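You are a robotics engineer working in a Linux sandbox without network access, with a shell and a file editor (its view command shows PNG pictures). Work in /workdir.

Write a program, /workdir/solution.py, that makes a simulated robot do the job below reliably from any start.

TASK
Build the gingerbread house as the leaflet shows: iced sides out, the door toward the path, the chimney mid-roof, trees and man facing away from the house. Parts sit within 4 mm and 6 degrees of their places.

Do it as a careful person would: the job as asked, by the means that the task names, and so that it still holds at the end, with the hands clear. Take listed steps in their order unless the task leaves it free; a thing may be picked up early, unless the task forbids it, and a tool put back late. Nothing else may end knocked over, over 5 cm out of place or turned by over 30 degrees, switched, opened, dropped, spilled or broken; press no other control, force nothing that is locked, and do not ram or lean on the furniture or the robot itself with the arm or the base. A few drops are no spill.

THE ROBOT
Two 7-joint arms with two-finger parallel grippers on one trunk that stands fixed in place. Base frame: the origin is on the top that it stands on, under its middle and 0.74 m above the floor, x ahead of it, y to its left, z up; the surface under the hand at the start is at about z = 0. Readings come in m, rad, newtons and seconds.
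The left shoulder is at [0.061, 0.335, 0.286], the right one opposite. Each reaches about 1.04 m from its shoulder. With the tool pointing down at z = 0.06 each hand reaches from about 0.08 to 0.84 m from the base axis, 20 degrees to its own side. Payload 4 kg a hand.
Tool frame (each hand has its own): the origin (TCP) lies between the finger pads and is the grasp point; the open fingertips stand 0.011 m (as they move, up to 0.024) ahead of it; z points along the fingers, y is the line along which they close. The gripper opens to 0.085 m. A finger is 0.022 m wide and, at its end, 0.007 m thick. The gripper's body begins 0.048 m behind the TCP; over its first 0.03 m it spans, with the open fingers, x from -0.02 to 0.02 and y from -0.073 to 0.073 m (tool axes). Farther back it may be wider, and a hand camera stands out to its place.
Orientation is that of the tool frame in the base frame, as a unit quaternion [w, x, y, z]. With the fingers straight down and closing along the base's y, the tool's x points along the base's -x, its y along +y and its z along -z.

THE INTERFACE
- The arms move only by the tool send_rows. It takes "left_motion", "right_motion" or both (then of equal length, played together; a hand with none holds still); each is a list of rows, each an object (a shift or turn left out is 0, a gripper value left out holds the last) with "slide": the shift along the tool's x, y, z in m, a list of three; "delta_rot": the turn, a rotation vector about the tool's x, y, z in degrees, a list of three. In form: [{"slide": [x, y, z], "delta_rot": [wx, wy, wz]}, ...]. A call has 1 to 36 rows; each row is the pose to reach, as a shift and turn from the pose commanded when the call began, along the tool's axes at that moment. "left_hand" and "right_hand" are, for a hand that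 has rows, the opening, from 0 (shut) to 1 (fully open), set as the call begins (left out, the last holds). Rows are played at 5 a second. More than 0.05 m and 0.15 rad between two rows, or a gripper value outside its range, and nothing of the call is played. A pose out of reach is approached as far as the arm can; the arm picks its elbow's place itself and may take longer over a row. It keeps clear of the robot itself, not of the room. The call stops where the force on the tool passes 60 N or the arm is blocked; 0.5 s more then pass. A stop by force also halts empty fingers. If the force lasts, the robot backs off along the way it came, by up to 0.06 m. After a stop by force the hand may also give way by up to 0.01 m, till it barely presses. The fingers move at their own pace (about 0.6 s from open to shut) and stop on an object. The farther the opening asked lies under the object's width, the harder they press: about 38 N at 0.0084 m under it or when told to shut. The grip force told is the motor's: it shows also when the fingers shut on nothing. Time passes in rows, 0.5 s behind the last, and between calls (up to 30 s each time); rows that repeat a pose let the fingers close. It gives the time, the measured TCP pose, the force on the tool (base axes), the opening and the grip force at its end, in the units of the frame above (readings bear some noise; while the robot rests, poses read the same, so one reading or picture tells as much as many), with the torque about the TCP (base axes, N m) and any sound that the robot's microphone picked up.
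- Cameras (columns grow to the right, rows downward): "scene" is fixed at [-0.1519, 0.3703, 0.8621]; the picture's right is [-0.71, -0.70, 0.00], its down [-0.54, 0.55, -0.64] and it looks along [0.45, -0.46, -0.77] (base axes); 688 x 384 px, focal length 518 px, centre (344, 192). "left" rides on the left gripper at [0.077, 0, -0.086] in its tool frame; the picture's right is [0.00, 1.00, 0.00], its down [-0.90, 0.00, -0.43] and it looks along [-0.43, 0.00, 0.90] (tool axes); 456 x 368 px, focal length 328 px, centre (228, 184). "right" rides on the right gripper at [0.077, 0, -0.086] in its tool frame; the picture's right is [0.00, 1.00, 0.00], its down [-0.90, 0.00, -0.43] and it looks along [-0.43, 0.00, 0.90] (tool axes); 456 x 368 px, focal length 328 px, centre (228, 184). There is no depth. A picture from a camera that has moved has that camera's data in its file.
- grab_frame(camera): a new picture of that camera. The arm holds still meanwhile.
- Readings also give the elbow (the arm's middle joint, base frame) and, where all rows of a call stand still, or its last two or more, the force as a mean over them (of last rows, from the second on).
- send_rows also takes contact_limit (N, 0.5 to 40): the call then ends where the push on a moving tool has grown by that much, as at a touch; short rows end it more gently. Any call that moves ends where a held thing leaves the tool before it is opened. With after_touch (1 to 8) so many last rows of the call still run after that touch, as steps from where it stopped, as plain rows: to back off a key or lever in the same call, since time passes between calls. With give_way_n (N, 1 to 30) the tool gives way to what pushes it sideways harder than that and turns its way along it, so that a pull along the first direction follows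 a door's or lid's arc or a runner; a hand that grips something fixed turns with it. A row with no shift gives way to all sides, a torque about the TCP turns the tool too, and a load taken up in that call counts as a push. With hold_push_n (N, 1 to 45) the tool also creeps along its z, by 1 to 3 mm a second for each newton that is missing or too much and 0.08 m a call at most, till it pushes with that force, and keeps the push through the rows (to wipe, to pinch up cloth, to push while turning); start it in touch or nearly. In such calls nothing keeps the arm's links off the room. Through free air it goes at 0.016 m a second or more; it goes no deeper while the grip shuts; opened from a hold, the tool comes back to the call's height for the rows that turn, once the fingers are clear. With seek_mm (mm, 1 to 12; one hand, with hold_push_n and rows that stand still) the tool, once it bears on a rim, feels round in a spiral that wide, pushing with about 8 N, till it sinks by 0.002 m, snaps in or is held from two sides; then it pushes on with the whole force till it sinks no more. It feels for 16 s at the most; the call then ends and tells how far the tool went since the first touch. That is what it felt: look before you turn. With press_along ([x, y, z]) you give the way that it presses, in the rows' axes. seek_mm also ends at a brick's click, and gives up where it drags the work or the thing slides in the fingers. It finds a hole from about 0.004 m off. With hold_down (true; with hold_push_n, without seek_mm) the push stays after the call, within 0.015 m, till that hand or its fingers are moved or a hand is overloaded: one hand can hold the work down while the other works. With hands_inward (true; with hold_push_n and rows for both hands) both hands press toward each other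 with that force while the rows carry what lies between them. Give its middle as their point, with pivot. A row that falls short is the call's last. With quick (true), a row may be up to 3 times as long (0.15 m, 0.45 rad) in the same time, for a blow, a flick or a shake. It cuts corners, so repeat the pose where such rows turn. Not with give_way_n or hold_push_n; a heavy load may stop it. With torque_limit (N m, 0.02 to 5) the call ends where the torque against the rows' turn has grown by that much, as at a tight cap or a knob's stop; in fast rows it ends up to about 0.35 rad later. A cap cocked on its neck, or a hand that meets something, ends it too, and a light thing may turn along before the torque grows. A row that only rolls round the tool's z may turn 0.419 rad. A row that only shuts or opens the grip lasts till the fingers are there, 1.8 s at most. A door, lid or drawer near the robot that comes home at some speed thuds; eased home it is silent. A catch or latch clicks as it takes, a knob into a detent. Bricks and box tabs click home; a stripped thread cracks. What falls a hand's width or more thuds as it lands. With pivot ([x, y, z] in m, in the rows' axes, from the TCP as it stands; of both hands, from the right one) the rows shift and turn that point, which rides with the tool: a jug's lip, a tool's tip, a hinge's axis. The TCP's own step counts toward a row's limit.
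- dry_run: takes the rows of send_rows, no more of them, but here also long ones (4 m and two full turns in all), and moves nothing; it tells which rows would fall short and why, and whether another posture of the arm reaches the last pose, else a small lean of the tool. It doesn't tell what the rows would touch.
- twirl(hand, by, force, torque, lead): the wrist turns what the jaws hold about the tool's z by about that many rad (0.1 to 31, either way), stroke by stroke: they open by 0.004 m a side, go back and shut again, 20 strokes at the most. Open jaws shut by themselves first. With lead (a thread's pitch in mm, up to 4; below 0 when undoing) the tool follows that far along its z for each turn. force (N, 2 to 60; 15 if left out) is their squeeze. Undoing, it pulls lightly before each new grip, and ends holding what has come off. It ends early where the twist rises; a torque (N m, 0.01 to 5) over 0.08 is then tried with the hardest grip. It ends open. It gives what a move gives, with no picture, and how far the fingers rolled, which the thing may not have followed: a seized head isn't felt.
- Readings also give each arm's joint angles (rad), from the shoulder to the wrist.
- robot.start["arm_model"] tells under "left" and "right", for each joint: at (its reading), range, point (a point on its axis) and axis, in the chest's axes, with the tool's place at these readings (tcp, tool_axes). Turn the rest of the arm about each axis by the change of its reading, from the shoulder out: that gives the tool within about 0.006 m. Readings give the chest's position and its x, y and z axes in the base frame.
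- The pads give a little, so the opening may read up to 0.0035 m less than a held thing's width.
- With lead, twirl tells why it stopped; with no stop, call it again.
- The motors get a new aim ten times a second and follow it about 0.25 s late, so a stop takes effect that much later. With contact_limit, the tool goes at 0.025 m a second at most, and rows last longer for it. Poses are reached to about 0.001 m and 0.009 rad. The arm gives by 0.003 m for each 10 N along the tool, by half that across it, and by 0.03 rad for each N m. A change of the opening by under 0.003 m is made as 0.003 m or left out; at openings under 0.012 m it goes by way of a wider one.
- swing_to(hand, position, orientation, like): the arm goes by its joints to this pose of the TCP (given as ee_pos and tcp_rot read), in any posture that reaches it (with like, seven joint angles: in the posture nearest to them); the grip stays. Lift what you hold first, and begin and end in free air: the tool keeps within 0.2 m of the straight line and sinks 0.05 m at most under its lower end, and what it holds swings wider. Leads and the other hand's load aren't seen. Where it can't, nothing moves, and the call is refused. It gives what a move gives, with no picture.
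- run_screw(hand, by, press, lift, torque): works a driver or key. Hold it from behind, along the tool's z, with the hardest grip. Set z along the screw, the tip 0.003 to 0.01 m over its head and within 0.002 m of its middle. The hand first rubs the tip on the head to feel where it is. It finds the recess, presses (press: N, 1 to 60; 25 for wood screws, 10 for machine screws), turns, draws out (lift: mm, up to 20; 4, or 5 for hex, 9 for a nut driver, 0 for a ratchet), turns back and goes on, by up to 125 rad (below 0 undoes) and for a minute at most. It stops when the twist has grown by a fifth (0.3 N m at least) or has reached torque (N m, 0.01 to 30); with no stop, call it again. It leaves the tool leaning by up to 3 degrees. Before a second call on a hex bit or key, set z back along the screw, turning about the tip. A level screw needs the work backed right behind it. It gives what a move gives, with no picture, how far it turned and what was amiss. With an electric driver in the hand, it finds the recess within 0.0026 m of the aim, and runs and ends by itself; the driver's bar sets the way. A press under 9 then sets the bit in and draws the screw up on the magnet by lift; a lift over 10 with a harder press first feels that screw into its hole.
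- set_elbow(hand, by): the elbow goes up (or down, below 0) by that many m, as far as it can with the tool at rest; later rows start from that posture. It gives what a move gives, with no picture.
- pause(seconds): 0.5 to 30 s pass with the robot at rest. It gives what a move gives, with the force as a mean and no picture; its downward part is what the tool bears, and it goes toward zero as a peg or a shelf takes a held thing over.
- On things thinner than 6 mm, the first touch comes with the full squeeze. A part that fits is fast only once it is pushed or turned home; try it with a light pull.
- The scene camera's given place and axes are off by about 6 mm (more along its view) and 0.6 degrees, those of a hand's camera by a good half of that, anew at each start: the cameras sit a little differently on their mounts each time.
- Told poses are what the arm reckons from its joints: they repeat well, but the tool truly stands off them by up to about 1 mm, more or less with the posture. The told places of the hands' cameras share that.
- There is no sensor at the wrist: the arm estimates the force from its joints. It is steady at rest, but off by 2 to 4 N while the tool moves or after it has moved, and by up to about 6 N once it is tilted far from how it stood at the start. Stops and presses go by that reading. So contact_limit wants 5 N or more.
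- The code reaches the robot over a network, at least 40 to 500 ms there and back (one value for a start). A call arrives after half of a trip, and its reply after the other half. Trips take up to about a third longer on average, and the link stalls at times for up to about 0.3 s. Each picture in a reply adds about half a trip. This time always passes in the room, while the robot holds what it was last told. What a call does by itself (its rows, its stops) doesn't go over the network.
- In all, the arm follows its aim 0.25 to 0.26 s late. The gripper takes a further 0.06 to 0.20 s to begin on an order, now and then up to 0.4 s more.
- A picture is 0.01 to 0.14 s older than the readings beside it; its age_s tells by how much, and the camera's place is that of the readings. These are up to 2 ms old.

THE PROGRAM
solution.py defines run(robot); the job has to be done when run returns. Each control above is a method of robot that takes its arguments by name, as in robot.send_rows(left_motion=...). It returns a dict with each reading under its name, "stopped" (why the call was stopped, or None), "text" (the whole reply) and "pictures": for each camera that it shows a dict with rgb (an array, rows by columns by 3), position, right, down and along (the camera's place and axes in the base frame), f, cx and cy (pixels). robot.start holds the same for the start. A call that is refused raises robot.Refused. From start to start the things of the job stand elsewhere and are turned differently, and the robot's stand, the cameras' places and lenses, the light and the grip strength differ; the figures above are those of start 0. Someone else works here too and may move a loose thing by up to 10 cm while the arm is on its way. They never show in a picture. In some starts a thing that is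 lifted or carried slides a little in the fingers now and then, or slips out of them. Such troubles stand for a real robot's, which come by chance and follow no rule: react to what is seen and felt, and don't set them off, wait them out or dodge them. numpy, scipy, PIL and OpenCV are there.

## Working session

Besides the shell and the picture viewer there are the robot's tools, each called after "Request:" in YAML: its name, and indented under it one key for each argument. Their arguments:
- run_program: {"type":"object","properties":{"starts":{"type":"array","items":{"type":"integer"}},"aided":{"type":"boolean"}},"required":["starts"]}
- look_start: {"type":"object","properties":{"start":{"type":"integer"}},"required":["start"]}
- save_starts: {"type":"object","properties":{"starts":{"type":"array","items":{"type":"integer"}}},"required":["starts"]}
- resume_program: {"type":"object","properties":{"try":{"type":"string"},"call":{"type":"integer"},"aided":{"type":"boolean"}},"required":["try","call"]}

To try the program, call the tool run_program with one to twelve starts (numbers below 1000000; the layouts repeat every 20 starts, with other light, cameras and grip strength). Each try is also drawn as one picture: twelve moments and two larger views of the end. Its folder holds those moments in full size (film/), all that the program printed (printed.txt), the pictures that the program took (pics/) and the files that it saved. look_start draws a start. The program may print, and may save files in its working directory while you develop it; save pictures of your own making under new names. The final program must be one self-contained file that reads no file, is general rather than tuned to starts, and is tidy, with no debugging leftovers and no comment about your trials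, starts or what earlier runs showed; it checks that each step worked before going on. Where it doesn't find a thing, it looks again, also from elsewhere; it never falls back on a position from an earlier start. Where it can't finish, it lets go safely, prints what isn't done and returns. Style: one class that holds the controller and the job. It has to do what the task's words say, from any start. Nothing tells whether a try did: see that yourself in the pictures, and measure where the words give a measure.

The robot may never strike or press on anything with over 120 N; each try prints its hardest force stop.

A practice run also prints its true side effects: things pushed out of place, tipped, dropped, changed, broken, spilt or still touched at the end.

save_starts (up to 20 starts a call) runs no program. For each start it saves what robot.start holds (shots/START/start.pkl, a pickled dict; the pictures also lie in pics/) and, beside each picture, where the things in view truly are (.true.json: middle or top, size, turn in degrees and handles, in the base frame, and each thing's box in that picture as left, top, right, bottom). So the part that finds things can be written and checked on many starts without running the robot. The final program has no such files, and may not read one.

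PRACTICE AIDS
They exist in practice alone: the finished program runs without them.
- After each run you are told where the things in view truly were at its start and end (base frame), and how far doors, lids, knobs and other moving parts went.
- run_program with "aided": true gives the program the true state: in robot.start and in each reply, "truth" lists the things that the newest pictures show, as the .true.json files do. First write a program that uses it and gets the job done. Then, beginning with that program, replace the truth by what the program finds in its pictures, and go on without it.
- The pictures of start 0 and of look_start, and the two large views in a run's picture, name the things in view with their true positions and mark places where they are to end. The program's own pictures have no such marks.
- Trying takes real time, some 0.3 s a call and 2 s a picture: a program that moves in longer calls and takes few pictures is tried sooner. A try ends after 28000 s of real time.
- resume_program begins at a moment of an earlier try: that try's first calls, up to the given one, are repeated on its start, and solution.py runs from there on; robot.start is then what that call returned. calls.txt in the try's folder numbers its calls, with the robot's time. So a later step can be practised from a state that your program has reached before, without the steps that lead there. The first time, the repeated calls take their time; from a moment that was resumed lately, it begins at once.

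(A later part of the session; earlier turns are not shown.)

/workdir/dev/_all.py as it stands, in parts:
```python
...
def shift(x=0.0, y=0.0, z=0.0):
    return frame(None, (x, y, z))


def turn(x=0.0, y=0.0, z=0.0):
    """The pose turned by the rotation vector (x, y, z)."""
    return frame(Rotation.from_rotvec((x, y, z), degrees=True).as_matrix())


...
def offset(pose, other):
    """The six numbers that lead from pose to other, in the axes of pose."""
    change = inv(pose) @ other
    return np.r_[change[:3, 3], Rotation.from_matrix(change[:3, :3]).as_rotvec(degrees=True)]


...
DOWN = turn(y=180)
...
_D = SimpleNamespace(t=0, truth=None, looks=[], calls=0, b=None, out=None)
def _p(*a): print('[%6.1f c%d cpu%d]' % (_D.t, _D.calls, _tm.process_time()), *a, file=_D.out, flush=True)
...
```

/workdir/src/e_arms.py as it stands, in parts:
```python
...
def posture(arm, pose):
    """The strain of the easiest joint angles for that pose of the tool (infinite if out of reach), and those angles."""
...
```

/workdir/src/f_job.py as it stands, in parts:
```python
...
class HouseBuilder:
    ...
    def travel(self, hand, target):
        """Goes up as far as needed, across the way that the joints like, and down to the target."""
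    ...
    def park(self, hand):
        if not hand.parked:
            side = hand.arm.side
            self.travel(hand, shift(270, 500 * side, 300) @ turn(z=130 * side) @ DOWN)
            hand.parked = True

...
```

```bash
cd /workdir && sed -n 331,620p src/f_job.py
```

```text
                                       ((370, 270 * y, 20), 380, 150, 0)])
        for attempt in range(3):
            if self.board is None:
                self.board = self.find_board(views, "board", SLATE, BOARD_TOP, self.things())
        if self.board is None:
            raise Setback("the parts board is not to be seen")
        if self.board[0, 0] < 0:
            self.board = self.board @ turn(z=180)
        for hand in hands[::-1]:
            if self.take_stock(views):
                return
            y = hand.arm.side
            views += self.looks(hand, [((200, 300 * y, 10), 300, 100, 0), ((160, 60 * y, 10), 300, 170, 0),
                                       ((470, 60 * y, 10), 320, 10, 0), ((470, 330 * y, 10), 320, 30, 0),
                                       (self.cake[:3, 3], 280, 270, 0)])
        self.take_stock(views)

    # ------------------------------------------------------------ choosing hand and grasp

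    def effort(self, hand, grasp, tool, cloud):
        """What it costs to have the tool there with that grasp: infinite without room or reach."""
        corners = moved(tool, hand_shape(round(grasp.width)).corners)
        if tool[2, 2] > -0.4 or (corners[:, 2] - self.floor(corners)).min() < 0.5:
            return np.inf
        gap = min(hand_gap(pose, grasp.opening, cloud) for pose in (tool, tool @ shift(z=-25), shift(z=20) @ tool))
        if gap < 1:
            return np.inf
        strain = max(posture(hand.arm, pose)[0] for pose in (tool, shift(z=40) @ tool @ shift(z=-HOVER)))
        return strain + max(6 - gap, 0) ** 2 / 10

    def best_goal(self, hand, grasp, step, cloud):
        return min(((self.effort(hand, grasp, self.cake @ goal @ grasp.pose, cloud), i) for i, goal in enumerate(step.poses)))

    def plan(self, step):
        """The part, hand and grasp for the step, and whether the other hand has to take the part over."""
        parts = [part for part in self.free_parts(step)]
        parts.sort(key=lambda part: -self.strays(part))
        for stray in (True, False):
            options, picks = [], []
            for part in [part for part in parts if self.strays(part) == stray]:
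                cloud = self.obstacles([part])
                for grasp, hand in product(grasps_of(step.kind), self.hands):
                    if grasp.cost > min([option[0] for option in options], default=np.inf):
                        break
                    cost = grasp.cost + self.effort(hand, grasp, part.pose @ grasp.pose, cloud)
                    cost += 0.1 * hand.parked + 0.2 * (part.pose[1, 3] * hand.arm.side < 0)
                    if np.isfinite(cost):
                        picks.append((cost, part, hand, grasp, True))
                        cost += self.best_goal(hand, grasp, step, cloud)[0]
                    if np.isfinite(cost):
                        options.append((cost, part, hand, grasp, False))
            if not options:
                for cost, part, hand, grasp, over in sorted(picks, key=lambda pick: pick[0])[:8]:
                    cost += self.meeting(hand, grasp, grasp.pose, part, step)[0]
                    if np.isfinite(cost):
                        options.append((cost, part, hand, grasp, over))
            if options:
                return min(options, key=lambda option: option[0])[1:]
        raise Setback(f"there is no way to take hold of the {step.kind}")

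    def free_parts(self, step):
        return [part for part in self.parts if part.kind == step.kind and part.pose is not None
                and all(each.part is not part for each in self.steps)]

    def strays(self, part):
        """Whether the part lies over the cake board, where it is in the way."""
        return bool((np.abs(moved(inv(self.cake) @ part.pose, shape_of(part.kind).corners)[:, :2]).max(axis=1) < 95).any())

    def meeting(self, giver, first, held, part, step):
        """Cost, grasp and the part's pose for handing it over; held is the giver's tool in the part's frame."""
        taker, cloud = self.other(giver), self.obstacles([part])
        fingers = np.concatenate([moved(held @ shift(z=-back), hand_shape(round(first.opening)).edge_points)
                                  for back in (0, 15)])
        best = (np.inf, None, None)
        for grasp in grasps_of(step.kind):
            if grasp.cost + 2 > best[0]:
                break
            gap = min(hand_gap(grasp.pose @ shift(z=-back), grasp.opening, fingers) for back in (0, 25))
            cost = grasp.cost + max(12 - gap, 0) / 3 + self.best_goal(taker, grasp, step, cloud)[0] if gap > 4 else np.inf
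            if not cost + 2 < best[0]:
                continue
            across = unit(grasp.pose[:3, 2] - held[:3, 2]) * giver.arm.side
            up = -grasp.pose[:3, 2] - held[:3, 2] + 0.1 * held[:3, 0]
            up = unit(up - across * (up @ across))
            upright = frame(np.array([np.cross(across, up), across, up])) @ shift(*-shape_of(step.kind).middle)
            points = np.r_[moved(held, hand_cloud(85)), moved(grasp.pose, hand_cloud(85)), shape_of(step.kind).corners]
            pitches = range(0, 360, 45) if grasp.pose[:3, 2] @ held[:3, 2] < -0.9 else (-25, 0, 25)
            poses = [shift(x, y, 100) @ turn(y=pitch) @ upright for x, y, pitch in product((290, 370), (-150, 150), pitches)]
            for pose, lift in zip(poses, self.lifts(points, poses)):
                pose = shift(z=lift + 1) @ pose
                strain = sum(max(posture(hand.arm, pose @ tool @ shift(z=-back))[0] for back in (0, 120))
                             for hand, tool in ((giver, held), (taker, grasp.pose)))
                if cost + strain + pose[2, 3] / 100 < best[0]:
                    best = (cost + strain + pose[2, 3] / 100, grasp, pose)
        return best

    # ------------------------------------------------------------ handling parts

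    def dropped(self, hand):
        part, hand.load = hand.load.part, None
        part.last, part.pose = hand.source @ inv(hand.grasp.pose), None
        return Setback(f"the {part.kind} slipped out of the {hand.name} hand")

    def withdraw(self, hand, distance=HOVER):
        """Opens the fingers and draws them back along themselves."""
        hand.load = None
        self.set_fingers(hand, hand.grasp.opening)
        clear = hand.pose @ shift(z=-30)
        self.play(hand, between(hand.pose, clear, 8) + between(clear, hand.pose @ shift(z=-distance), 20))

    def grip(self, hand, part, grasp):
        """From the hand's place before the part: looks at it once more, closes in and grips it lightly."""
        hand.grasp = grasp
        self.set_fingers(hand, 0)
        self.set_fingers(hand, grasp.opening)
        for _ in range(3):
            found = self.refit(part, [self.look(hand)], (3, 3, 2, 2, 2, 3))
            if not found.sure:
                raise Setback(f"the {part.kind} is not where it was")
            part.pose = found.pose
            hand.source = part.pose @ grasp.pose
            before = hand.source @ shift(z=-HOVER)
            if norm(offset(hand.pose, before)) < 5:
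                break
            self.move(hand, before)
        near = hand.source @ shift(z=10 - HOVER)
        self.play(hand, between(hand.pose, near, 5) + between(near, hand.source, 5), contact_limit=7)
        if norm(offset(hand.pose, hand.source)[:3]) < 4:
            for tighter in (0, 1.2, 2.4):
                self.set_fingers(hand, grasp.shut - tighter)
                if hand.squeeze > 2:
                    hand.load = SimpleNamespace(part=part, pose=inv(hand.pose) @ part.pose)
                    return
                self.set_fingers(hand, grasp.opening)
        self.withdraw(hand)
        raise Setback(f"the {hand.name} hand got no hold on the {part.kind}")

    def measure_load(self, hand, view):
        """Finds how the part sits in the fingers."""
        part = hand.load.part
        found = fit_held(view, self.backdrops([view], self.things([part]))[0], part.kind, hand.grasp, hand.opening)
        if found.support < 0.55:
            raise Setback(f"the {part.kind} sits badly in the hand") if hand.squeeze > 1 else self.dropped(hand)
        hand.load.pose, part.pose = inv(view.tool) @ found.pose, found.pose

    def pick(self, hand, part, grasp):
        self.park(self.other(hand))
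        self.travel(hand, part.pose @ grasp.pose @ shift(z=-HOVER))
        self.grip(hand, part, grasp)
        self.move(hand, shift(z=20) @ hand.pose, 6)
        self.move(hand, shift(z=max(self.lifts(self.bulk(hand), [hand.pose])[0], 10)) @ hand.pose, 25)
        self.measure_load(hand, self.look(hand))

    def hand_over(self, giver, step):
        taker, part = self.other(giver), giver.load.part
        cost, grasp, pose = self.meeting(giver, giver.grasp, inv(giver.load.pose), part, step)
        if np.isinf(cost):
            raise Setback(f"the {part.kind} cannot be handed over")
        self.travel(giver, pose @ inv(giver.load.pose))
        self.measure_load(giver, self.look(giver))
        self.travel(taker, part.pose @ grasp.pose @ shift(z=-120))
        self.move(taker, part.pose @ grasp.pose @ shift(z=-HOVER))
        self.grip(taker, part, grasp)
        self.withdraw(giver, 120)
        self.park(giver)
        self.measure_load(taker, self.look(taker))

    def set_in(self, hand, step):
        """Lines the load up over its place, lowers it till it is seated and lets go."""
        part = hand.load.part

        def goal():
            grasp = SimpleNamespace(**{**vars(hand.grasp), "pose": inv(hand.load.pose)})
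            cost, which = self.best_goal(hand, grasp, step, self.obstacles([part]))
            if np.isinf(cost):
                raise Setback(f"the {part.kind} has moved in the fingers so that it cannot be set in")
            return step.poses[which] @ shift(z=1.3 if step.kind == "roof" else 0)

        def tool(height):
            return shift(z=height) @ self.cake @ place @ inv(hand.load.pose)

        place = goal()
        self.travel(hand, tool(step.entry + 40))
        for _ in range(3):
            for height, allowed in ((40, 4), (6, 1.5)):
                for _ in range(3):
                    if norm(offset(hand.pose, tool(step.entry + height))) > 2:
                        self.move(hand, tool(step.entry + height), 10)
                    view = self.look(hand)
                    self.measure_load(hand, view)
                    self.track_cake([view], step, [])
                    error = (self.cake @ place)[:2, 3] - part.pose[:2, 3]
                    if norm(np.r_[error, offset(part.pose, self.cake @ place)[3:]]) < allowed:
                        break
                    goal()
            depth = 4 if hand.grasp.face and step.kind != "roof" else 1.5
            self.play(hand, between(hand.pose, tool(step.entry + 3), 3) + between(tool(step.entry + 3), tool(3), 3)
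                      + between(tool(3), tool(-depth), 1.5), contact_limit=6)
            self.measure_load(hand, self.look(hand))
            if self.miss(step, part.pose) < 1.4:
                break
            self.move(hand, shift(z=step.entry + 15 + (self.cake @ place - part.pose)[2, 3]) @ hand.pose, 5)
        else:
            raise Setback(f"the {part.kind} does not go into its place")
        self.withdraw(hand)
        return part

    def check(self, hand, part, step):
        """Measures a part that was just set in, from where the hand is and from its side."""
        views = [self.look(hand)]
        middle = moved(part.pose, shape_of(part.kind).middle)
        outward = -part.pose[:3, 1]
        yaw = np.degrees(np.arctan2(-outward[1], -outward[0]))
        side = self.look_at(hand, middle, 200, yaw) or self.look_at(hand, middle, 200, yaw + 180)
        views += [side] if side else []
        self.track_cake(views, step, [])
        found = self.refit(part, views, (3, 3, 3, 3, 3, 3))
        part.pose = found.pose
        if not found.sure or self.miss(step, part.pose) > 1:
            raise Setback(f"the {part.kind} is not in its place")
        self.tick_off()

    def carry_out(self, step):
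        part, hand, grasp, two_hands = self.plan(step)
        self.pick(hand, part, grasp)
        if two_hands:
            self.hand_over(hand, step)
            hand = self.other(hand)
        self.set_in(hand, step)
        self.check(hand, part, step)

    def put_back(self, hand):
        """Lowers the load where it was taken, or else where the hand is, and lets go."""
        self.park(self.other(hand))
        self.travel(hand, shift(z=max(self.lifts(self.bulk(hand), [hand.source])[0], 0)) @ hand.source)
        points = moved(hand.pose, self.bulk(hand))
        self.move(hand, shift(z=(self.ground(points) - points[:, 2]).max() - 2) @ hand.pose, 3, contact_limit=6)
        self.withdraw(hand)

    # ------------------------------------------------------------ the whole job

    def next_step(self):
        return next((step for step in self.steps if not step.part and step.tries < TRIES and self.free_parts(step)
                     and all(each.part for each in self.steps[:step.rests_on]) and not self.covered(step)), None)

    def build(self):
        known = inspected = False
        setbacks = 0
        while setbacks < 12:
            try:
                for hand in self.hands:
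                    if hand.load:
                        self.put_back(hand)
                if not known:
                    self.survey()
                    known = True
                step = self.next_step()
                if step:
                    step.tries += 1
                    inspected = False
                    self.carry_out(step)
                elif inspected:
                    break
                else:
                    inspected = True
                    self.confirm_parts(self.circle_cake(min(self.hands, key=lambda hand: hand.parked)))
                    known = all(step.part for step in self.steps)
            except (Setback, self.robot.Refused) as reason:
                print(f"Looking again: {reason}.")
                setbacks, known = setbacks + 1, False
        self.finish()

    def finish(self):
        for hand in self.hands:
            try:
                if hand.load:
                    self.put_back(hand)
                self.park(hand)
            except (Setback, self.robot.Refused) as reason:
                print(f"The {hand.name} hand stays where it is: {reason}.")
        undone = [step.kind for step in self.steps if not step.part]
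        print(f"Not in place: {', '.join(undone)}." if undone else "The gingerbread house is built.")


def run(robot):
    HouseBuilder(robot).build()
```

```bash
cd /workdir && cat build.sh lg dev/wrap.py dev/rp.py; cat dev/lib.py; ls dev runs; wc -l dev/fake.py
```

```text
#!/bin/sh
# build.sh [dev [extra]]
cd /workdir
python - "$@" <<'P'
import glob,sys
s='\n\n'.join(open(f).read().rstrip('\n')+'\n' for f in sorted(glob.glob('src/*.py')))
if len(sys.argv)>1: s+=open('dev/wrap.py').read()+''.join(open(f).read() for f in sys.argv[2:])
open('solution.py','w').write(s)
P
python -m py_compile solution.py
#!/bin/sh
# lg run pattern [context]
sed -e 's/ cpu[0-9]*//' -e 's/  */ /g' -e 's/\[ /[/g' -e 's/ \]/]/g' -e 's/stopped in row \([0-9]*\) (\([a-z]*\) hand): the force on the tool changed[^[]*/touch row \1 /' runs/$1/log.txt | grep -E ${3:+-B$3} "$2" | cut -c1-${W:-170}

# ================================================================ DEV ONLY
import pickle as _pk, sys as _sys, time as _tm, traceback as _tb
np.set_printoptions(precision=1, suppress=True, linewidth=220)
_D = SimpleNamespace(t=0, truth=None, looks=[], calls=0, b=None, out=None)
def _p(*a): print('[%6.1f c%d cpu%d]' % (_D.t, _D.calls, _tm.process_time()), *a, file=_D.out, flush=True)
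class _Spy:
    def __init__(s, r): s.r = r; s.start = r.start; s.Refused = r.Refused
    def __getattr__(s, n):
        f = getattr(s.r, n)
        def g(**k):
            _D.calls += 1
            r = f(**k)
            _D.t = r.get('t', _D.t)
            if r.get('truth'): _D.truth = r['truth']
            if r.get('stopped'): _p('   STOP', r['stopped'][:110], [r[h + '_wrist_force'] for h in ('left', 'right') if h + '_motion' in k])
            if n != 'grab_frame':
                extra = [l for l in r['text'].split('\n') if not l.startswith(('left', 'right', 'chest', 't:', 'stopped'))]
                if extra: _p('   TEXT', extra)
            return r
        return g
def _true(kind, pose):
    if not _D.truth or pose is None: return ''
    name = {'cake': 'cake board', 'board': 'parts board'}.get(kind, 'gingerbread ' + kind)
    mid = shape_of(kind).middle * (1, kind == 'roof', kind not in BOARDS); c = moved(pose, mid)
    ts = [t for t in _D.truth if t['name'] == name]
    if not ts: return 'no truth'
    t = min(ts, key=lambda t: norm(np.array(t['centre']) * 1000 - c))
    yaw = np.degrees(np.arctan2(pose[1, 0], pose[0, 0]))
    return 'ERR %s yaw %.1f/%s tilt %s' % (c - np.array(t['centre']) * 1000, yaw, t.get('yaw'), t.get('tilt'))
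def _six(P): return None if P is None else offset(np.eye(4), P)
def _after(name, show):
    f = getattr(HouseBuilder, name)
    def g(s, *a, **k):
        r = f(s, *a, **k); show(s, r, *a); return r
    setattr(HouseBuilder, name, g)
def _before(name, show):
    f = getattr(HouseBuilder, name)
    def g(s, *a, **k):
        show(s, *a); return f(s, *a, **k)
    setattr(HouseBuilder, name, g)
def _look(s, v, hand):
    _D.looks.append(dict(call=_D.calls, cam=hand.name, pose=v.pose.copy(), tool=v.tool, tint=hand.tint, mount=hand.mount, truth=_D.truth, t=_D.t, by=_sys._getframe(2).f_code.co_name,
                         hands=[(h.opening, h.pose) for h in s.hands], things=s.things(), grasp=vars(hand.grasp) if hasattr(hand, 'grasp') else None,
                         load=hand.load.part.kind if hand.load else None))
_after('look', _look)
_fit0 = fit
def fit(*a, **k):
    _D.fit = _fit0(*a, **k); return _D.fit
_fit_held0 = fit_held
def fit_held(view, backdrop, kind, grasp, opening):
    f = _fit_held0(view, backdrop, kind, grasp, opening)
    _p('   held L%d' % (len(_D.looks) - 1), kind, offset(view.tool, f.pose @ grasp.pose), 'sup %.2f len %d w %.1f' % (f.support, f.length, opening), _true(kind, f.pose)); return f
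_after('find_board', lambda s, r, v, kind, *a: _p('find', kind, _six(r), 'sup %.2f' % _D.fit.support, _true(kind, r)))
_after('calibrate', lambda s, r, hand, v: _p('calibrate', hand.name, r, 'sup %.2f' % _D.fit.support, _six(hand.mount), _true('cake', s.cake)))
def _track(s, views, step, *a):
    old = s.cake
    try: return _track0(s, views, step, *a)
    finally: _p('   cake', offset(old, s.cake), 'sup %.2f len %d' % (_D.fit.support, _D.fit.length), _true('cake', s.cake))
_track0 = HouseBuilder.track_cake; HouseBuilder.track_cake = _track
_after('refit', lambda s, f, part, v, sp: _p('   refit L%d' % (len(_D.looks) - 1), part.kind, offset(part.pose, f.pose), 'sup %.2f share %.2f len %d' % (f.support, f.share, f.length), _true(part.kind, f.pose)))
def _stock(s, r, v):
    for part in s.parts: _p('  part', part.kind, _six(part.pose), _true(part.kind, part.pose))
    _p('done', [int(bool(x.part)) for x in s.steps])
_after('take_stock', _stock)
_after('plan', lambda s, r, step: _p('PLAN', step.kind, _six(r[0].pose), r[1].name, 'grasp', _six(r[2].pose), 'w', r[2].width, 'cost %.2f' % r[2].cost, 'two' if r[3] else ''))
_after('set_fingers', lambda s, r, hand, o: hand.squeeze > .5 and o > 0 and _p('   fingers', hand.name, 'ask %.1f w %.1f F %.1f' % (o, hand.opening, hand.squeeze)))
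_after('miss', lambda s, r, step, pose: _sys._getframe(2).f_code.co_name in ('set_in', 'check') and _p('   miss', _sys._getframe(2).f_code.co_name, '%.2f' % r, offset(s.cake @ step.poses[0] @ shift(*shape_of(step.kind).middle), pose @ shift(*shape_of(step.kind).middle))))
_before('put_back', lambda s, hand: _p('PUT BACK', hand.name))
_before('hand_over', lambda s, hand, step: _p('HAND OVER', hand.name))
_before('survey', lambda s: _p('SURVEY'))
def _print(*a): _p('>>>', *a); _sys.__stdout__.write(' '.join(map(str, a)) + '\n')
_bp = print
def print(*a, **k):
    if k: _bp(*a, **k)
    else: _p('>>>', *a); _bp(*a)
def _prelude(b): pass
def run(robot):
    _D.out = open('log.txt', 'w')
    b = _D.b = HouseBuilder(_Spy(robot))
    try:
        _prelude(b); b.build()
    except Exception:
        _p(_tb.format_exc()); raise
    finally:
        _pk.dump(_D.looks, open('looks.pkl', 'wb')); _p('END')
from dev.lib import *
from PIL import Image
import json
class Run:
    def __init__(s,name):
        s.d=f'/workdir/runs/{name}'; s.L=pickle.load(open(s.d+'/looks.pkl','rb'))
        s.files=sorted([f for f in glob.glob(s.d+'/pics/*.png') if not f.split('/')[-1].startswith('000_')],key=lambda f:int(f.split('/')[-1].split('_')[0]))
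        assert len(s.files)==len(s.L),(len(s.files),len(s.L))
        s.mount={};s.tint={}
        for l in s.L:
            if l['tint'] is not None: s.mount[l['cam']]=l['mount']; s.tint[l['cam']]=l['tint']
    def view(s,i,mount=None):
        l=s.L[i]; raw=np.array(Image.open(s.files[i]).convert('RGB')); w=white_of(raw); c=l['cam']
        rgb=(raw/(s.tint[c]*w.mean())).astype(np.float32)
        return SimpleNamespace(pose=l['tool']@CAMERA@(s.mount[c] if mount is None else mount),tool=l['tool'],focal=327.9,rgb=rgb,shares=colour_shares(rgb),centre=np.array([227.5,183.5]),tint=w/w.mean(),raw=raw,
            hands=[(hand_shape(round(o)),P) for o,P in l['hands']],opening=l['hands'][c=='right'][0],cam=c)
    def builder(s,i=None):
        start=pickle.load(open('/workdir/shots/0/start.pkl','rb')); b=HouseBuilder(SimpleNamespace(start=start))
        if i is not None:
            for k,P in s.L[i]['things']:
                if k in BOARDS: setattr(b,k,P)
                else: next(p for p in b.parts if p.kind==k and p.pose is None).pose=P
            if b.cake is not None: b.tick_off()
        return b
    def truth(s,idx): return truths([dict(truth=s.L[i]['truth']) for i in idx])
def six(P): return None if P is None else offset(np.eye(4),P)
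def bgr(v): return v.raw[...,::-1].copy()
import glob,pickle,time,sys
exec(''.join(open(f).read() for f in sorted(glob.glob('/workdir/src/*.py'))))
from dev.mont import mont
CAMT=frame(np.array([[0,1,0],[-0.9028,0,-0.4301],[-0.4301,0,0.9028]]).T,(76.8,0,-86.1))
PAL=np.array([(30,80,150),(240,240,240),(30,30,220),(40,170,40),(30,210,230),(190,150,240),(110,170,200),(110,90,60),(0,0,0),(128,0,128)],np.uint8)
def load(d): return pickle.load(open(f'/workdir/runs/{d}/shots.pkl','rb'))
def told(pic): return frame(Rotation.from_matrix(np.c_[pic['right'],pic['down'],pic['along']]).as_matrix(),np.array(pic['position'])*1000)
def tpose(t):
    n=t['name'].replace('gingerbread ',''); c=np.array(t['centre'])*1000; R=turn(z=t['yaw'])
    if n=='cake board': return 'cake',shift(c[0],c[1],22)@R
    if n=='parts board': return 'board',shift(c[0],c[1],12)@R@turn(z=90)
    if t.get('tilt',1) : return n,None
    if n=='roof': return n,shift(c[0],c[1],t['foot_top_z'][0]*1000+3)@R@shift(0,-36,0)@turn(x=-90)
    return n,shift(c[0],c[1],t['foot_top_z'][0]*1000)@R
KINDS=['wall','door gable','window gable','roof','chimney','tree','man','cake']
RUNS=['010_start%d'%i for i in (22,24,25,26,27,28,29,30)]+['009_start1','009_start3','006_start0']
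def save(ims,cols=4,sc=1,lab=None): cv2.imwrite('/workdir/view/a.png',mont(ims,cols,sc,lab))
def mkview(s,mount=np.eye(4),white=None):
    p=s['pic']; w=white_of(p['rgb']) if white is None else white
    rgb=(p['rgb']/w).astype(np.float32); T=told(p)
    return SimpleNamespace(pose=T@mount,told=T,tool=T@inv(CAMT),focal=p['f'],centre=np.array([p['cx']-.5,p['cy']-.5]),rgb=rgb,shares=colour_shares(rgb),opening=s.get('w',0.085)*1000,raw=p['rgb'])
def backdrop(v,things):
    d=draw(blank(v.rgb.shape[:2]),v,hand_shape(round(v.opening)),v.tool)
    for sh,P in things: draw(d,v,sh,P)
    return d
def overlay(v,bd,shape,pose,sc=2,im=None):
    if im is None: im=cv2.resize((255*(v.raw[...,::-1]/255)**.8).astype(np.uint8),None,fx=sc,fy=sc,interpolation=cv2.INTER_CUBIC)
    m=match_edges(v,bd,shape,pose,2)
    if m is None: return im
    r,_=edge_misses(v,m,pose); px=project(v,moved(inv(v.pose)@pose,m.points))
    for p,g,e,a in zip(px,m.good,r,m.alike):
        cv2.circle(im,tuple(np.rint(((p+.5)*sc-.5)*8).astype(int)),6,((255,255,0) if a else (0,255,0)) if g>0 and abs(e)<1.5 else ((255,0,255) if a else (0,0,255)),-1,shift=3)
    return im
def truths(S):
    things={}
    for s in S:
        for t in s['truth'] or []:
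            if 'yaw' in t:
                n,P=tpose(t)
                if n in KINDS+['board'] and P is not None: things[n,tuple(t['centre'])]=P
    return [(n,P) for (n,_),P in things.items()]
np.set_printoptions(precision=2,suppress=True,linewidth=200)

def mkground(B,C):
    def ground(p):
        b=np.abs(moved(inv(B),p)); c=np.abs(moved(inv(C),p))
        return np.where((c[...,0]<99)&(c[...,1]<99),22,np.where((b[...,0]<149)&(b[...,1]<329),12,0))
    return ground
dev:
_all.py
anom.py
ba.py
base.py
cal0.pkl
calib0.py
calib1.py
col.py
ex1.py
ex10.py
ex11.py
ex12.py
ex13.py
ex2.py
ex3.py
ex4.py
ex5.py
ex6.py
ex7.py
ex8.py
ex9.py
fake.py
gs.py
kin.py
lib.py
mont.py
rect.py
rp.py
show.py
t1.py
t10.py
t11.py
t12.py
t13.py
t14.py
t15.py
t16.py
t17.py
t18.py
t19.py
t2.py
t3.py
t4.py
t5.py
t6.py
t7.py
t8.py
t9.py
wrap.py
xlib.py

runs:
002_start14
003_start0
004_start0
005_start0
006_start0
007_start0
007_start3
007_start9
008_start14
008_start17
008_start3
008_start9
009_start1
009_start3
010_start22
010_start24
010_start25
010_start26
010_start27
010_start28
010_start29
010_start30
011_start24
011_start25
011_start26
011_start30
012_start24
012_start25
012_start26
012_start30
013_start24
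013_start25
013_start26
014_start0
015_start0
016_start31
016_start32
016_start33
016_start34
016_start38
016_start42
54 dev/fake.py
```

```bash
cd /workdir && cat dev/fake.py; for r in 31 32 33; do echo == $r; ./lg 016_start$r 'PLAN|>>>|SURVEY|done|PUT|STOP.*(block|self|near)' | head -60; done
```

```text
"""kinematic stand-in robot for smoke tests"""
import glob,pickle,json,sys,os,time
SRC=''.join(open(f).read() for f in sorted(glob.glob('/workdir/src/*.py')))+open('/workdir/dev/wrap.py').read()
exec(compile(SRC,'/workdir/dev/_all.py','exec')); open('/workdir/dev/_all.py','w').write(SRC)
RGB=np.array([(.52,.33,.2),(.9,.9,.9),(.75,.27,.25),(.25,.45,.26),(.9,.73,.28),(.9,.66,.7),(.75,.62,.45),(.25,.29,.31),(.08,.08,.08),(.7,.68,.62)])
class Fake:
    class Refused(Exception): pass
    def __init__(s,n,yaw=-90):
        s.start=pickle.load(open(f'/workdir/shots/{n}/start.pkl','rb')); s.t=0
        s.arm={h:arm_of(s.start,h) for h in('left','right')}
        s.pose={h:frame(Rotation.from_quat(np.roll(s.start[h+'_tcp_rot'],-1)).as_matrix(),1000*np.array(s.start[h+'_ee_pos'])) for h in s.arm}
        s.w={h:85 for h in s.arm}; s.F={h:0 for h in s.arm}; s.held={h:None for h in s.arm}
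        B=shift(314,20,12)@turn(z=1); s.B=B; s.C=B@shift(-5,0,10)@turn(z=yaw)
        kinds=['wall','wall','door gable','window gable','tree','man','tree']
        s.parts=[[k,B@shift(x,y)@turn(z=-90)] for k,(x,y,_,_) in zip(kinds,RACKS)]
        s.parts+=[['roof',B@shift(x,-190,3)@turn(z=-90)@shift(0,-36,0)@turn(x=-90)] for x in(0,99)]+[['chimney',B@shift(30,-300,0)@turn(z=30)]]
        s.mount={h:nudge([2,-2,3,.3,-.2,.3]) for h in s.arm}
    def reply(s):
        r=dict(t=s.t,stopped=None,text='t: 0')
        for h in s.arm:
            st,q=posture(s.arm[h],s.pose[h])
            r.update({h+'_ee_pos':s.pose[h][:3,3]/1000,h+'_tcp_rot':np.roll(Rotation.from_matrix(s.pose[h][:3,:3]).as_quat(),1),h+'_joint angles':q,h+'_gripper_width':s.w[h]/1000,h+'_gripper_force':s.F[h],h+'_wrist_force':[0,0,0]})
        return r
    def send_rows(s,contact_limit=None,**k):
        h='left' if 'left_motion' in k else 'right'; rows=k[h+'_motion']; assert 1<=len(rows)<=36
        if h+'_hand' in k:
            w=k[h+'_hand']*85; assert 0<=w<=85.001; s.w[h]=w; s.F[h]=0; s.held[h]=None
            for p in s.parts:
                q=moved(inv(s.pose[h])@p[1],shape_of(p[0]).cloud); tip=fingertip(w); q=q[(abs(q[:,0])<11)&(q[:,2]<tip)&(q[:,2]>tip-38)&(abs(q[:,1])<w/2+9)]
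                if len(q) and np.ptp(q[:,1])>w: s.w[h]=min(w+2,np.ptp(q[:,1])); s.F[h]=6; s.held[h]=(p,inv(s.pose[h])@p[1])
        P0=s.pose[h]; last=P0
        for row in rows:
            P=P0@nudge(np.r_[np.array(row['slide'])*1000,row['delta_rot']]); d=offset(last,P)
            assert norm(d[:3])<50 and norm(d[3:])<8.59,d
            last=P; s.t+=.2
            if np.isinf(posture(s.arm[h],P)[0]): _p('!!! unreachable row',_six(P))
            for p in s.parts:
                if not(s.held[h] and s.held[h][0] is p) and hand_gap(P,s.w[h],moved(p[1],shape_of(p[0]).cloud))<.01: _p('!!! hand hits',p[0])
        s.pose[h]=last; s.t+=.5
        if s.held[h]:
            p,rel=s.held[h]; p[1]=last@rel; c=moved(p[1],shape_of(p[0]).corners); g=22 if abs(moved(inv(s.C),c.mean(0))[:2]).max()<99 else 12
            if c[:,2].min()<g: p[1]=shift(z=g-c[:,2].min())@p[1]; s.held[h]=(p,inv(last)@p[1])
        return s.reply()
    def grab_frame(s,camera):
        T=s.pose[camera]@CAMERA; v=SimpleNamespace(pose=T@s.mount[camera],focal=327.9*2,centre=np.array([455.5,367.5])); d=blank((736,912)); d.value[:]=UNKNOWN*20+19
        for sh,P in [(hand_shape(round(s.w[h])),s.pose[h]) for h in s.arm]+[(shape_of('board'),s.B),(shape_of('cake'),s.C)]+[(shape_of(k),P) for k,P in s.parts]:
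            draw(d,v,sh,P,sh.colours*20+((sh.normals@P[:3,:3].T@unit(np.array([.3,.2,1]))+1)*9.9).astype(int))
        im=RGB[d.value//20]*(.45+.55*(d.value%20)/19)[...,None]; im=cv2.resize((im*255).astype(np.uint8),(456,368),interpolation=cv2.INTER_AREA); s.im=im
        truth=[dict(name='gingerbread '+k,centre=moved(P,shape_of(k).middle*(1,k=='roof',1))/1000) for k,P in s.parts]+[dict(name='cake board',centre=s.C[:3,3]/1000),dict(name='parts board',centre=s.B[:3,3]/1000)]
        return dict(truth=truth,pictures={camera:dict(rgb=im,position=T[:3,3]/1000,right=T[:3,0],down=T[:3,1],along=T[:3,2],f=327.9,cx=228.,cy=184.)})
if __name__=='__main__':
    os.makedirs('/tmp/fake',exist_ok=True); os.chdir('/tmp/fake'); r=Fake(0)
    if len(sys.argv)>1: exec(sys.argv[1])
    run(r)
== 31
[0.0 c0] SURVEY
[77.0 c31] done [0, 0, 0, 0, 0, 0, 0, 0, 0, 0]
[77.0 c31] PLAN wall [178.8 226.3 11. 0.6 -0.3 -88.7] right grasp [0. 0. 46.9 0. 180. 0.] w 5.8 cost 0.00 
[159.3 c54] PLAN wall [238.6 226.5 11.5 -0.1 -0.4 -88.7] right grasp [0. 0. 58.9 0. 180. 0.] w 5.8 cost 0.80 
[219.5 c83] PLAN door gable [303.8 232.2 11.3 0.2 -0.5 -88.9] right grasp [0. 0. 83.8 0. 180. 0.] w 5.8 cost 0.00 
[262.3 c104] PLAN window gable [373.8 233.4 11.3 0.4 -0.4 -89.] left grasp [0. 0. 83.8 180. 0. 0.] w 5.8 cost 0.00 
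[321.4 c129] PLAN roof [243.2 -153.5 14.3 -69.7 68. -68.6] left grasp [0. -28.8 34. -90. -0. -0.] w 18.6 cost 0.00 
[369.2 c150] PLAN roof [343.2 -152. 13.9 -69. 67.7 -68.9] left grasp [0. -28.8 34. -90. -0. -0.] w 18.6 cost 0.00 
[387.6 c159] >>> Looking again: the roof has moved in the fingers so that it cannot be set in.
[387.6 c159] PUT BACK left
[398.2 c163] SURVEY
[467.9 c192] done [1, 1, 1, 1, 1, 0, 0, 0, 0, 0]
[467.9 c192] PLAN roof [341.1 -152.1 14.2 -69.7 67.8 -68.2] left grasp [0. -28.8 34. -90. -0. -0.] w 18.6 cost 0.00 
[533.2 c217] PLAN chimney [237.6 -252.4 11.8 0.9 0.4 -23.1] left grasp [0. 0. 43.2 180. 0. 0.] w 23.8 cost 0.00 
[581.1 c241] PLAN tree [199. -108.8 11.7 -1. -0.3 -88.6] right grasp [-4.7 0. 40.7 0. 150. 0.] w 5.8 cost 0.75 
[644.2 c272] PLAN tree [201.3 -243.7 10.8 0. -0. -90.1] left grasp [4.1 0. 48.1 178.5 0. -23.5] w 5.8 cost 0.38 
[658.8 c275] >>> Looking again: the left hand did not get where it was sent.
[658.8 c275] SURVEY
[727.7 c304] done [1, 1, 1, 1, 1, 1, 1, 1, 0, 0]
[727.7 c304] PLAN tree [201.5 -243. 11. 0.6 0.4 -90.5] left grasp [4.1 0. 48.1 178.5 0. -23.5] w 5.8 cost 0.38 
[741.6 c307] >>> Looking again: the left hand did not get where it was sent.
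[741.6 c307] SURVEY
[806.4 c334] done [1, 1, 1, 1, 1, 1, 1, 1, 0, 0]
[806.4 c334] PLAN tree [201.3 -243.5 11. 0.2 0.3 -90.3] left grasp [4.1 0. 48.1 178.5 0. -23.5] w 5.8 cost 0.38 
[819.8 c337] >>> Looking again: the left hand did not get where it was sent.
[819.8 c337] SURVEY
[884.9 c364] done [1, 1, 1, 1, 1, 1, 1, 1, 0, 0]
[884.9 c364] PLAN tree [201.3 -243.5 10.7 0. 0.2 -90.5] left grasp [4.1 0. 48.1 178.5 0. -23.5] w 5.8 cost 0.38 
[898.3 c367] >>> Looking again: the left hand did not get where it was sent.
[898.3 c367] SURVEY
[964.0 c394] done [1, 1, 1, 1, 1, 1, 1, 1, 0, 0]
[964.0 c394] PLAN tree [201.8 -243.1 11.1 0.7 0.5 -90.9] left grasp [4.1 0. 48.1 178.5 0. -23.5] w 5.8 cost 0.38 
[977.3 c397] >>> Looking again: the left hand did not get where it was sent.
[977.3 c397] SURVEY
[1042.4 c424] done [1, 1, 1, 1, 1, 1, 1, 1, 0, 0]
[1042.4 c424] PLAN man [199.8 -176.2 12. -2.2 0.2 -89.1] left grasp [9.8 0. 66.5 178.5 0. -23.5] w 5.8 cost 1.98 
[1124.4 c461] SURVEY
[1191.9 c488] done [1, 1, 1, 1, 1, 1, 1, 1, 0, 1]
[1197.6 c489] >>> Not in place: tree.
== 32
[0.0 c0] SURVEY
[63.7 c31] done [0, 0, 0, 0, 0, 0, 0, 0, 0, 0]
[119.9 c43] done [0, 0, 0, 0, 0, 0, 0, 0, 0, 0]
[119.9 c43] PLAN wall [228.4 143.6 10.8 -0.8 0.6 -89.8] right grasp [0. 0. 46.9 0. 180. 0.] w 5.8 cost 0.00 
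[196.7 c67] PLAN wall [289.1 144. 11.4 -0.5 -0.2 -89.6] left grasp [13.2 0. 54.1 173.9 0. -46.6] w 5.8 cost 0.75 
[248.7 c94] PLAN door gable [353.8 150. 11.4 -0.5 0.1 -89.4] left grasp [0. 0. 83.8 0. 180. 0.] w 5.8 cost 0.00 
[291.6 c117] PLAN window gable [423.9 150.8 11.7 -0.3 0. -89.5] left grasp [0. 0. 83.8 180. 0. 0.] w 5.8 cost 0.00 
[336.6 c140] PLAN roof [391.9 -234. 15.5 -70.2 69.1 -68.8] right grasp [0. -28.8 34. 0. 127.3 127.3] w 18.6 cost 0.00 
[388.0 c163] PLAN roof [292. -235.3 15. -69.8 69.3 -68.7] left grasp [0. -28.8 34. -90. -0. -0.] w 18.6 cost 0.00 
[446.2 c189] PLAN chimney [327.3 -326. 12.6 0.7 0.2 -55.6] left grasp [-6.5 0. 45.5 178.5 0. 23.5] w 23.8 cost 0.38 
[501.1 c222] PLAN tree [248.1 -191.1 10.8 0.4 0. -89.2] right grasp [-4.7 0. 40.7 0. 150. 0.] w 5.8 cost 0.75 
[543.0 c247] PLAN tree [250.4 -326.5 11. 0.3 -0.4 -88.3] left grasp [0. 0. 61.8 180. 0. 0.] w 5.8 cost 0.80 
[560.6 c251] >>> Looking again: the left hand did not get where it was sent.
[560.6 c251] SURVEY
[619.4 c280] done [1, 1, 1, 1, 1, 1, 1, 1, 0, 0]
[619.4 c280] PLAN tree [250.4 -326.6 11.3 -0.2 -0.1 -88.8] left grasp [0. 0. 61.8 180. 0. 0.] w 5.8 cost 0.80 
[635.8 c283] >>> Looking again: the left hand did not get where it was sent.
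[635.8 c283] SURVEY
[692.9 c310] done [1, 1, 1, 1, 1, 1, 1, 1, 0, 0]
[692.9 c310] PLAN tree [250.5 -326.3 11.4 0.4 0.1 -89.1] left grasp [0. 0. 61.8 180. 0. 0.] w 5.8 cost 0.80 
[709.2 c313] >>> Looking again: the left hand did not get where it was sent.
[709.2 c313] SURVEY
[764.9 c340] done [1, 1, 1, 1, 1, 1, 1, 1, 0, 0]
[764.9 c340] PLAN tree [250.3 -326.4 11.6 -0.2 -0.1 -89.2] left grasp [0. 0. 61.8 180. 0. 0.] w 5.8 cost 0.80 
[781.4 c343] >>> Looking again: the left hand did not get where it was sent.
[781.4 c343] SURVEY
[839.4 c370] done [1, 1, 1, 1, 1, 1, 1, 1, 0, 0]
[839.4 c370] PLAN tree [250.1 -326.6 11.3 -0.1 0.1 -88.6] left grasp [0. 0. 61.8 180. 0. 0.] w 5.8 cost 0.80 
[856.7 c373] >>> Looking again: the left hand did not get where it was sent.
[856.7 c373] SURVEY
[913.1 c400] done [1, 1, 1, 1, 1, 1, 1, 1, 0, 0]
[913.1 c400] >>> Looking again: there is no way to take hold of the man.
[913.1 c400] SURVEY
[975.3 c427] done [1, 1, 1, 1, 1, 1, 1, 1, 0, 0]
[975.3 c427] >>> Looking again: there is no way to take hold of the man.
[975.3 c427] SURVEY
[1036.3 c454] done [1, 1, 1, 1, 1, 1, 1, 1, 0, 0]
[1036.3 c454] >>> Looking again: there is no way to take hold of the man.
[1036.3 c454] SURVEY
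[1098.7 c481] done [1, 1, 1, 1, 1, 1, 1, 1, 0, 0]
[1098.7 c481] >>> Looking again: there is no way to take hold of the man.
[1098.7 c481] SURVEY
[1161.0 c508] done [1, 1, 1, 1, 1, 1, 1, 1, 0, 0]
[1161.0 c508] >>> Looking again: there is no way to take hold of the man.
[1161.0 c508] SURVEY
[1223.8 c535] done [1, 1, 1, 1, 1, 1, 1, 1, 0, 0]
[1240.9 c542] SURVEY
[1299.1 c569] done [1, 1, 1, 1, 1, 1, 1, 1, 0, 0]
[1304.0 c570] >>> Not in place: tree, man.
== 33
[0.0 c0] SURVEY
[75.5 c31] done [0, 0, 0, 0, 0, 0, 0, 0, 0, 0]
[75.5 c31] PLAN wall [225.9 202.1 12.9 -0.9 -0.3 -88.1] right grasp [0. 0. 46.9 0. 180. 0.] w 5.8 cost 0.00 
[156.9 c54] PLAN wall [285.7 205.1 12.8 -0. -0. -88.5] right grasp [5.1 0. 50.2 -0. -165. -0.] w 5.8 cost 0.38 
[205.8 c76] PLAN door gable [349.8 212.5 11.8 -0.8 0.3 -88.2] left grasp [0. 0. 83.8 0. 180. 0.] w 5.8 cost 0.00 
[267.1 c101] PLAN window gable [420. 215.1 11.6 -0.4 0.3 -88.1] left grasp [0. 0. 83.8 0. 180. 0.] w 5.8 cost 0.00 
[326.5 c125] PLAN roof [396.2 -169.4 15.6 -70.5 68.4 -68.1] right grasp [0. -28.8 34. -90. -0. -0.] w 18.6 cost 0.00 
[380.2 c148] PLAN roof [370.7 -169.6 15. -73.8 -61.5 62.] left grasp [0. -28.8 34. 0. 127.3 127.3] w 18.6 cost 0.00 
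[437.2 c172] PLAN chimney [412. -297.8 13. 0.5 2.4 -122.6] right grasp [0. 0. 43.2 0. 180. 0.] w 23.8 cost 0.00 
[489.3 c195] PLAN tree [252. -129.7 11.6 0.3 -0.1 -87.6] right grasp [-4.7 0. 40.7 0. 150. 0.] w 5.8 cost 0.75 
[553.7 c232] PLAN tree [256. -263.9 10.7 -0. 0.2 -87.8] left grasp [0. 0. 61.8 180. 0. 0.] w 5.8 cost 0.80 
[606.2 c255] PLAN man [253.4 -196.6 11.9 -0.5 0.4 -88.1] left grasp [9.8 0. 66.5 178.5 0. -23.5] w 5.8 cost 1.98 
[626.6 c264] >>> Looking again: the man has moved in the fingers so that it cannot be set in.
[626.6 c264] PUT BACK left
[636.8 c268] SURVEY
[705.5 c297] done [1, 1, 1, 1, 1, 1, 1, 1, 1, 0]
[705.5 c297] PLAN man [254.4 -197.4 13.3 -1.4 -2.3 -87.6] left grasp [9.8 0. 66.5 178.5 0. -23.5] w 5.8 cost 1.98 
[739.3 c310] >>> Looking again: the man has moved in the fingers so that it cannot be set in.
[739.3 c310] PUT BACK left
[751.6 c314] SURVEY
[818.4 c342] done [1, 1, 1, 1, 1, 1, 1, 1, 1, 0]
[818.4 c342] PLAN man [254.4 -197.9 13.1 -2.3 -2.3 -88.2] left grasp [9.8 0. 66.5 178.5 0. -23.5] w 5.8 cost 1.98 
[885.2 c378] >>> Looking again: the man does not go into its place.
[885.2 c378] PUT BACK left
[897.1 c382] SURVEY
[964.4 c410] done [1, 1, 1, 1, 1, 1, 1, 1, 1, 0]
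[964.4 c410] >>> Looking again: there is no way to take hold of the man.
[964.4 c410] SURVEY
[1041.5 c437] done [1, 1, 1, 1, 1, 1, 1, 1, 1, 0]
[1041.5 c437] >>> Looking again: there is no way to take hold of the man.
[1041.5 c437] SURVEY
[1113.2 c464] done [1, 1, 1, 1, 1, 1, 1, 1, 1, 0]
[1134.2 c471] SURVEY
[1203.8 c498] done [1, 1, 1, 1, 1, 1, 1, 1, 1, 0]
[1209.5 c499] >>> Not in place: man.
```

```bash
cd /workdir && ls runs/016_start33; tail -5 runs/016_start33/calls.txt; grep -v "^\[.*\(held\|cake\|refit\|fingers\|miss\)" runs/016_start33/log.txt | grep TEXT | cut -c1-260 | sort | uniq -c | sort -rn | head
```

```text
calls.txt
film
film.png
log.txt
looks.pkl
pics
printed.txt
solution.py
495 1199.5 s send_rows
496 1199.9 s grab_frame
497 1203.8 s send_rows
498 1204.2 s grab_frame
499 1209.5 s send_rows
```

```bash
cd /workdir && cat > dev/ex14.py <<'E'

def run(robot):
    _D.out = open('log.txt', 'w')
    b = HouseBuilder(robot); L, R = b.hands
    def dry(hand, poses):
        rows = [offset(hand.pose, p) for p in poses]
        r = robot.dry_run(**{hand.name + '_motion': [{"slide": (x[:3] / 1000).tolist(), "delta_rot": x[3:].tolist()} for x in rows]})
        return r
    b.park(R)
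    b.travel(L, shift(300, -100, 250) @ DOWN)
    r = dry(L, [shift(200, -244, 130) @ DOWN, shift(200, -244, 60) @ DOWN]); _p(r.keys(), {k: v for k, v in r.items() if k not in ('pictures',)})
    for yaw in (0, 180):
        for x, y in product((150, 200, 250, 300), (-150, -200, -250, -300, -350)):
            r = dry(L, [shift(x, y, 250) @ turn(z=yaw*.99) @ DOWN, shift(x, y, 130) @ turn(z=yaw*.99) @ DOWN, shift(x, y, 60) @ turn(z=yaw*.99) @ DOWN])
            _p(yaw, x, y, r['text'][:400].replace('\n', ' | '))
    for P in [shift(201, -244, 170) @ turn(z=-90) @ DOWN, shift(201, -244, 170) @ turn(z=90) @ DOWN, shift(250, -326, 170) @ turn(z=-90) @ DOWN, shift(250, -326, 170) @ turn(z=90) @ DOWN]:
        try: b.travel(L, P); _p('ok')
        except Setback as e: _p('fail', e)
        _p(offset(L.pose, P), L.joints, posture(L.arm, P))
        r = robot.pause(seconds=.5); _p(r['text'])
        b.travel(L, shift(300, -100, 250) @ DOWN)
E
./build.sh dev dev/ex14.py
```

```text
(no output)
```

Request:
run_program:
  starts: [0]
  aided: true

```text
start 0: the program ran to its end; ended at 82 s after 64 calls; force stops 0; side effects: none; picture: runs/017_start0/film.png
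truly, at the start (base frame, m): cake board middle [0.309, 0.02, 0.022], turned -91.0 degrees; gingerbread wall middle [0.224, 0.212, 0.044], turned -91.0 degrees; gingerbread wall middle [0.284, 0.21, 0.044], turned -91.0 degrees; gingerbread door gable middle [0.349, 0.214, 0.062], turned -91.0 degrees; gingerbread window gable middle [0.419, 0.212, 0.062], turned -91.0 degrees; gingerbread roof middle [0.309, -0.17, 0.023], turned -91.0 degrees; gingerbread roof middle [0.409, -0.173, 0.023], turned -91.0 degrees; gingerbread chimney middle [0.343, -0.302, 0.033], turned -28.0 degrees; gingerbread tree middle [0.231, -0.124, 0.045], turned -91.0 degrees; gingerbread man middle [0.23, -0.191, 0.042], turned -91.0 degrees; gingerbread tree middle [0.228, -0.258, 0.045], turned -91.0 degrees; leaflet middle [0.598, -0.169, 0.133], turned -88.0 degrees; yellow t-shirt middle [0.624, 0.186, 0.035], its own corners (two of the hem, then the upper outer ends) [[0.648, 0.126, 0.001], [0.601, 0.177, 0.001], [0.635, 0.292, 0.001], [0.663, 0.21, 0.001]], the middle of its top edge [0.645, 0.202, 0.077], 17% lying open; parts board middle [0.314, 0.02, 0.011], turned -91.0 degrees
truly, at the end (base frame, m): cake board middle [0.309, 0.02, 0.022], turned -91.0 degrees; gingerbread wall middle [0.224, 0.212, 0.044], turned -91.0 degrees; gingerbread wall middle [0.284, 0.21, 0.044], turned -91.0 degrees; gingerbread door gable middle [0.349, 0.214, 0.062], turned -91.0 degrees; gingerbread window gable middle [0.419, 0.212, 0.062], turned -91.0 degrees; gingerbread roof middle [0.309, -0.17, 0.023], turned -91.0 degrees; gingerbread roof middle [0.409, -0.173, 0.023], turned -91.0 degrees; gingerbread chimney middle [0.343, -0.302, 0.033], turned -28.0 degrees; gingerbread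 tree middle [0.231, -0.124, 0.045], turned -91.0 degrees; gingerbread man middle [0.23, -0.191, 0.042], turned -91.0 degrees; gingerbread tree middle [0.228, -0.258, 0.045], turned -91.0 degrees; parts board middle [0.314, 0.02, 0.011], turned -91.0 degrees; leaflet middle [0.598, -0.169, 0.133], turned -88.0 degrees
```

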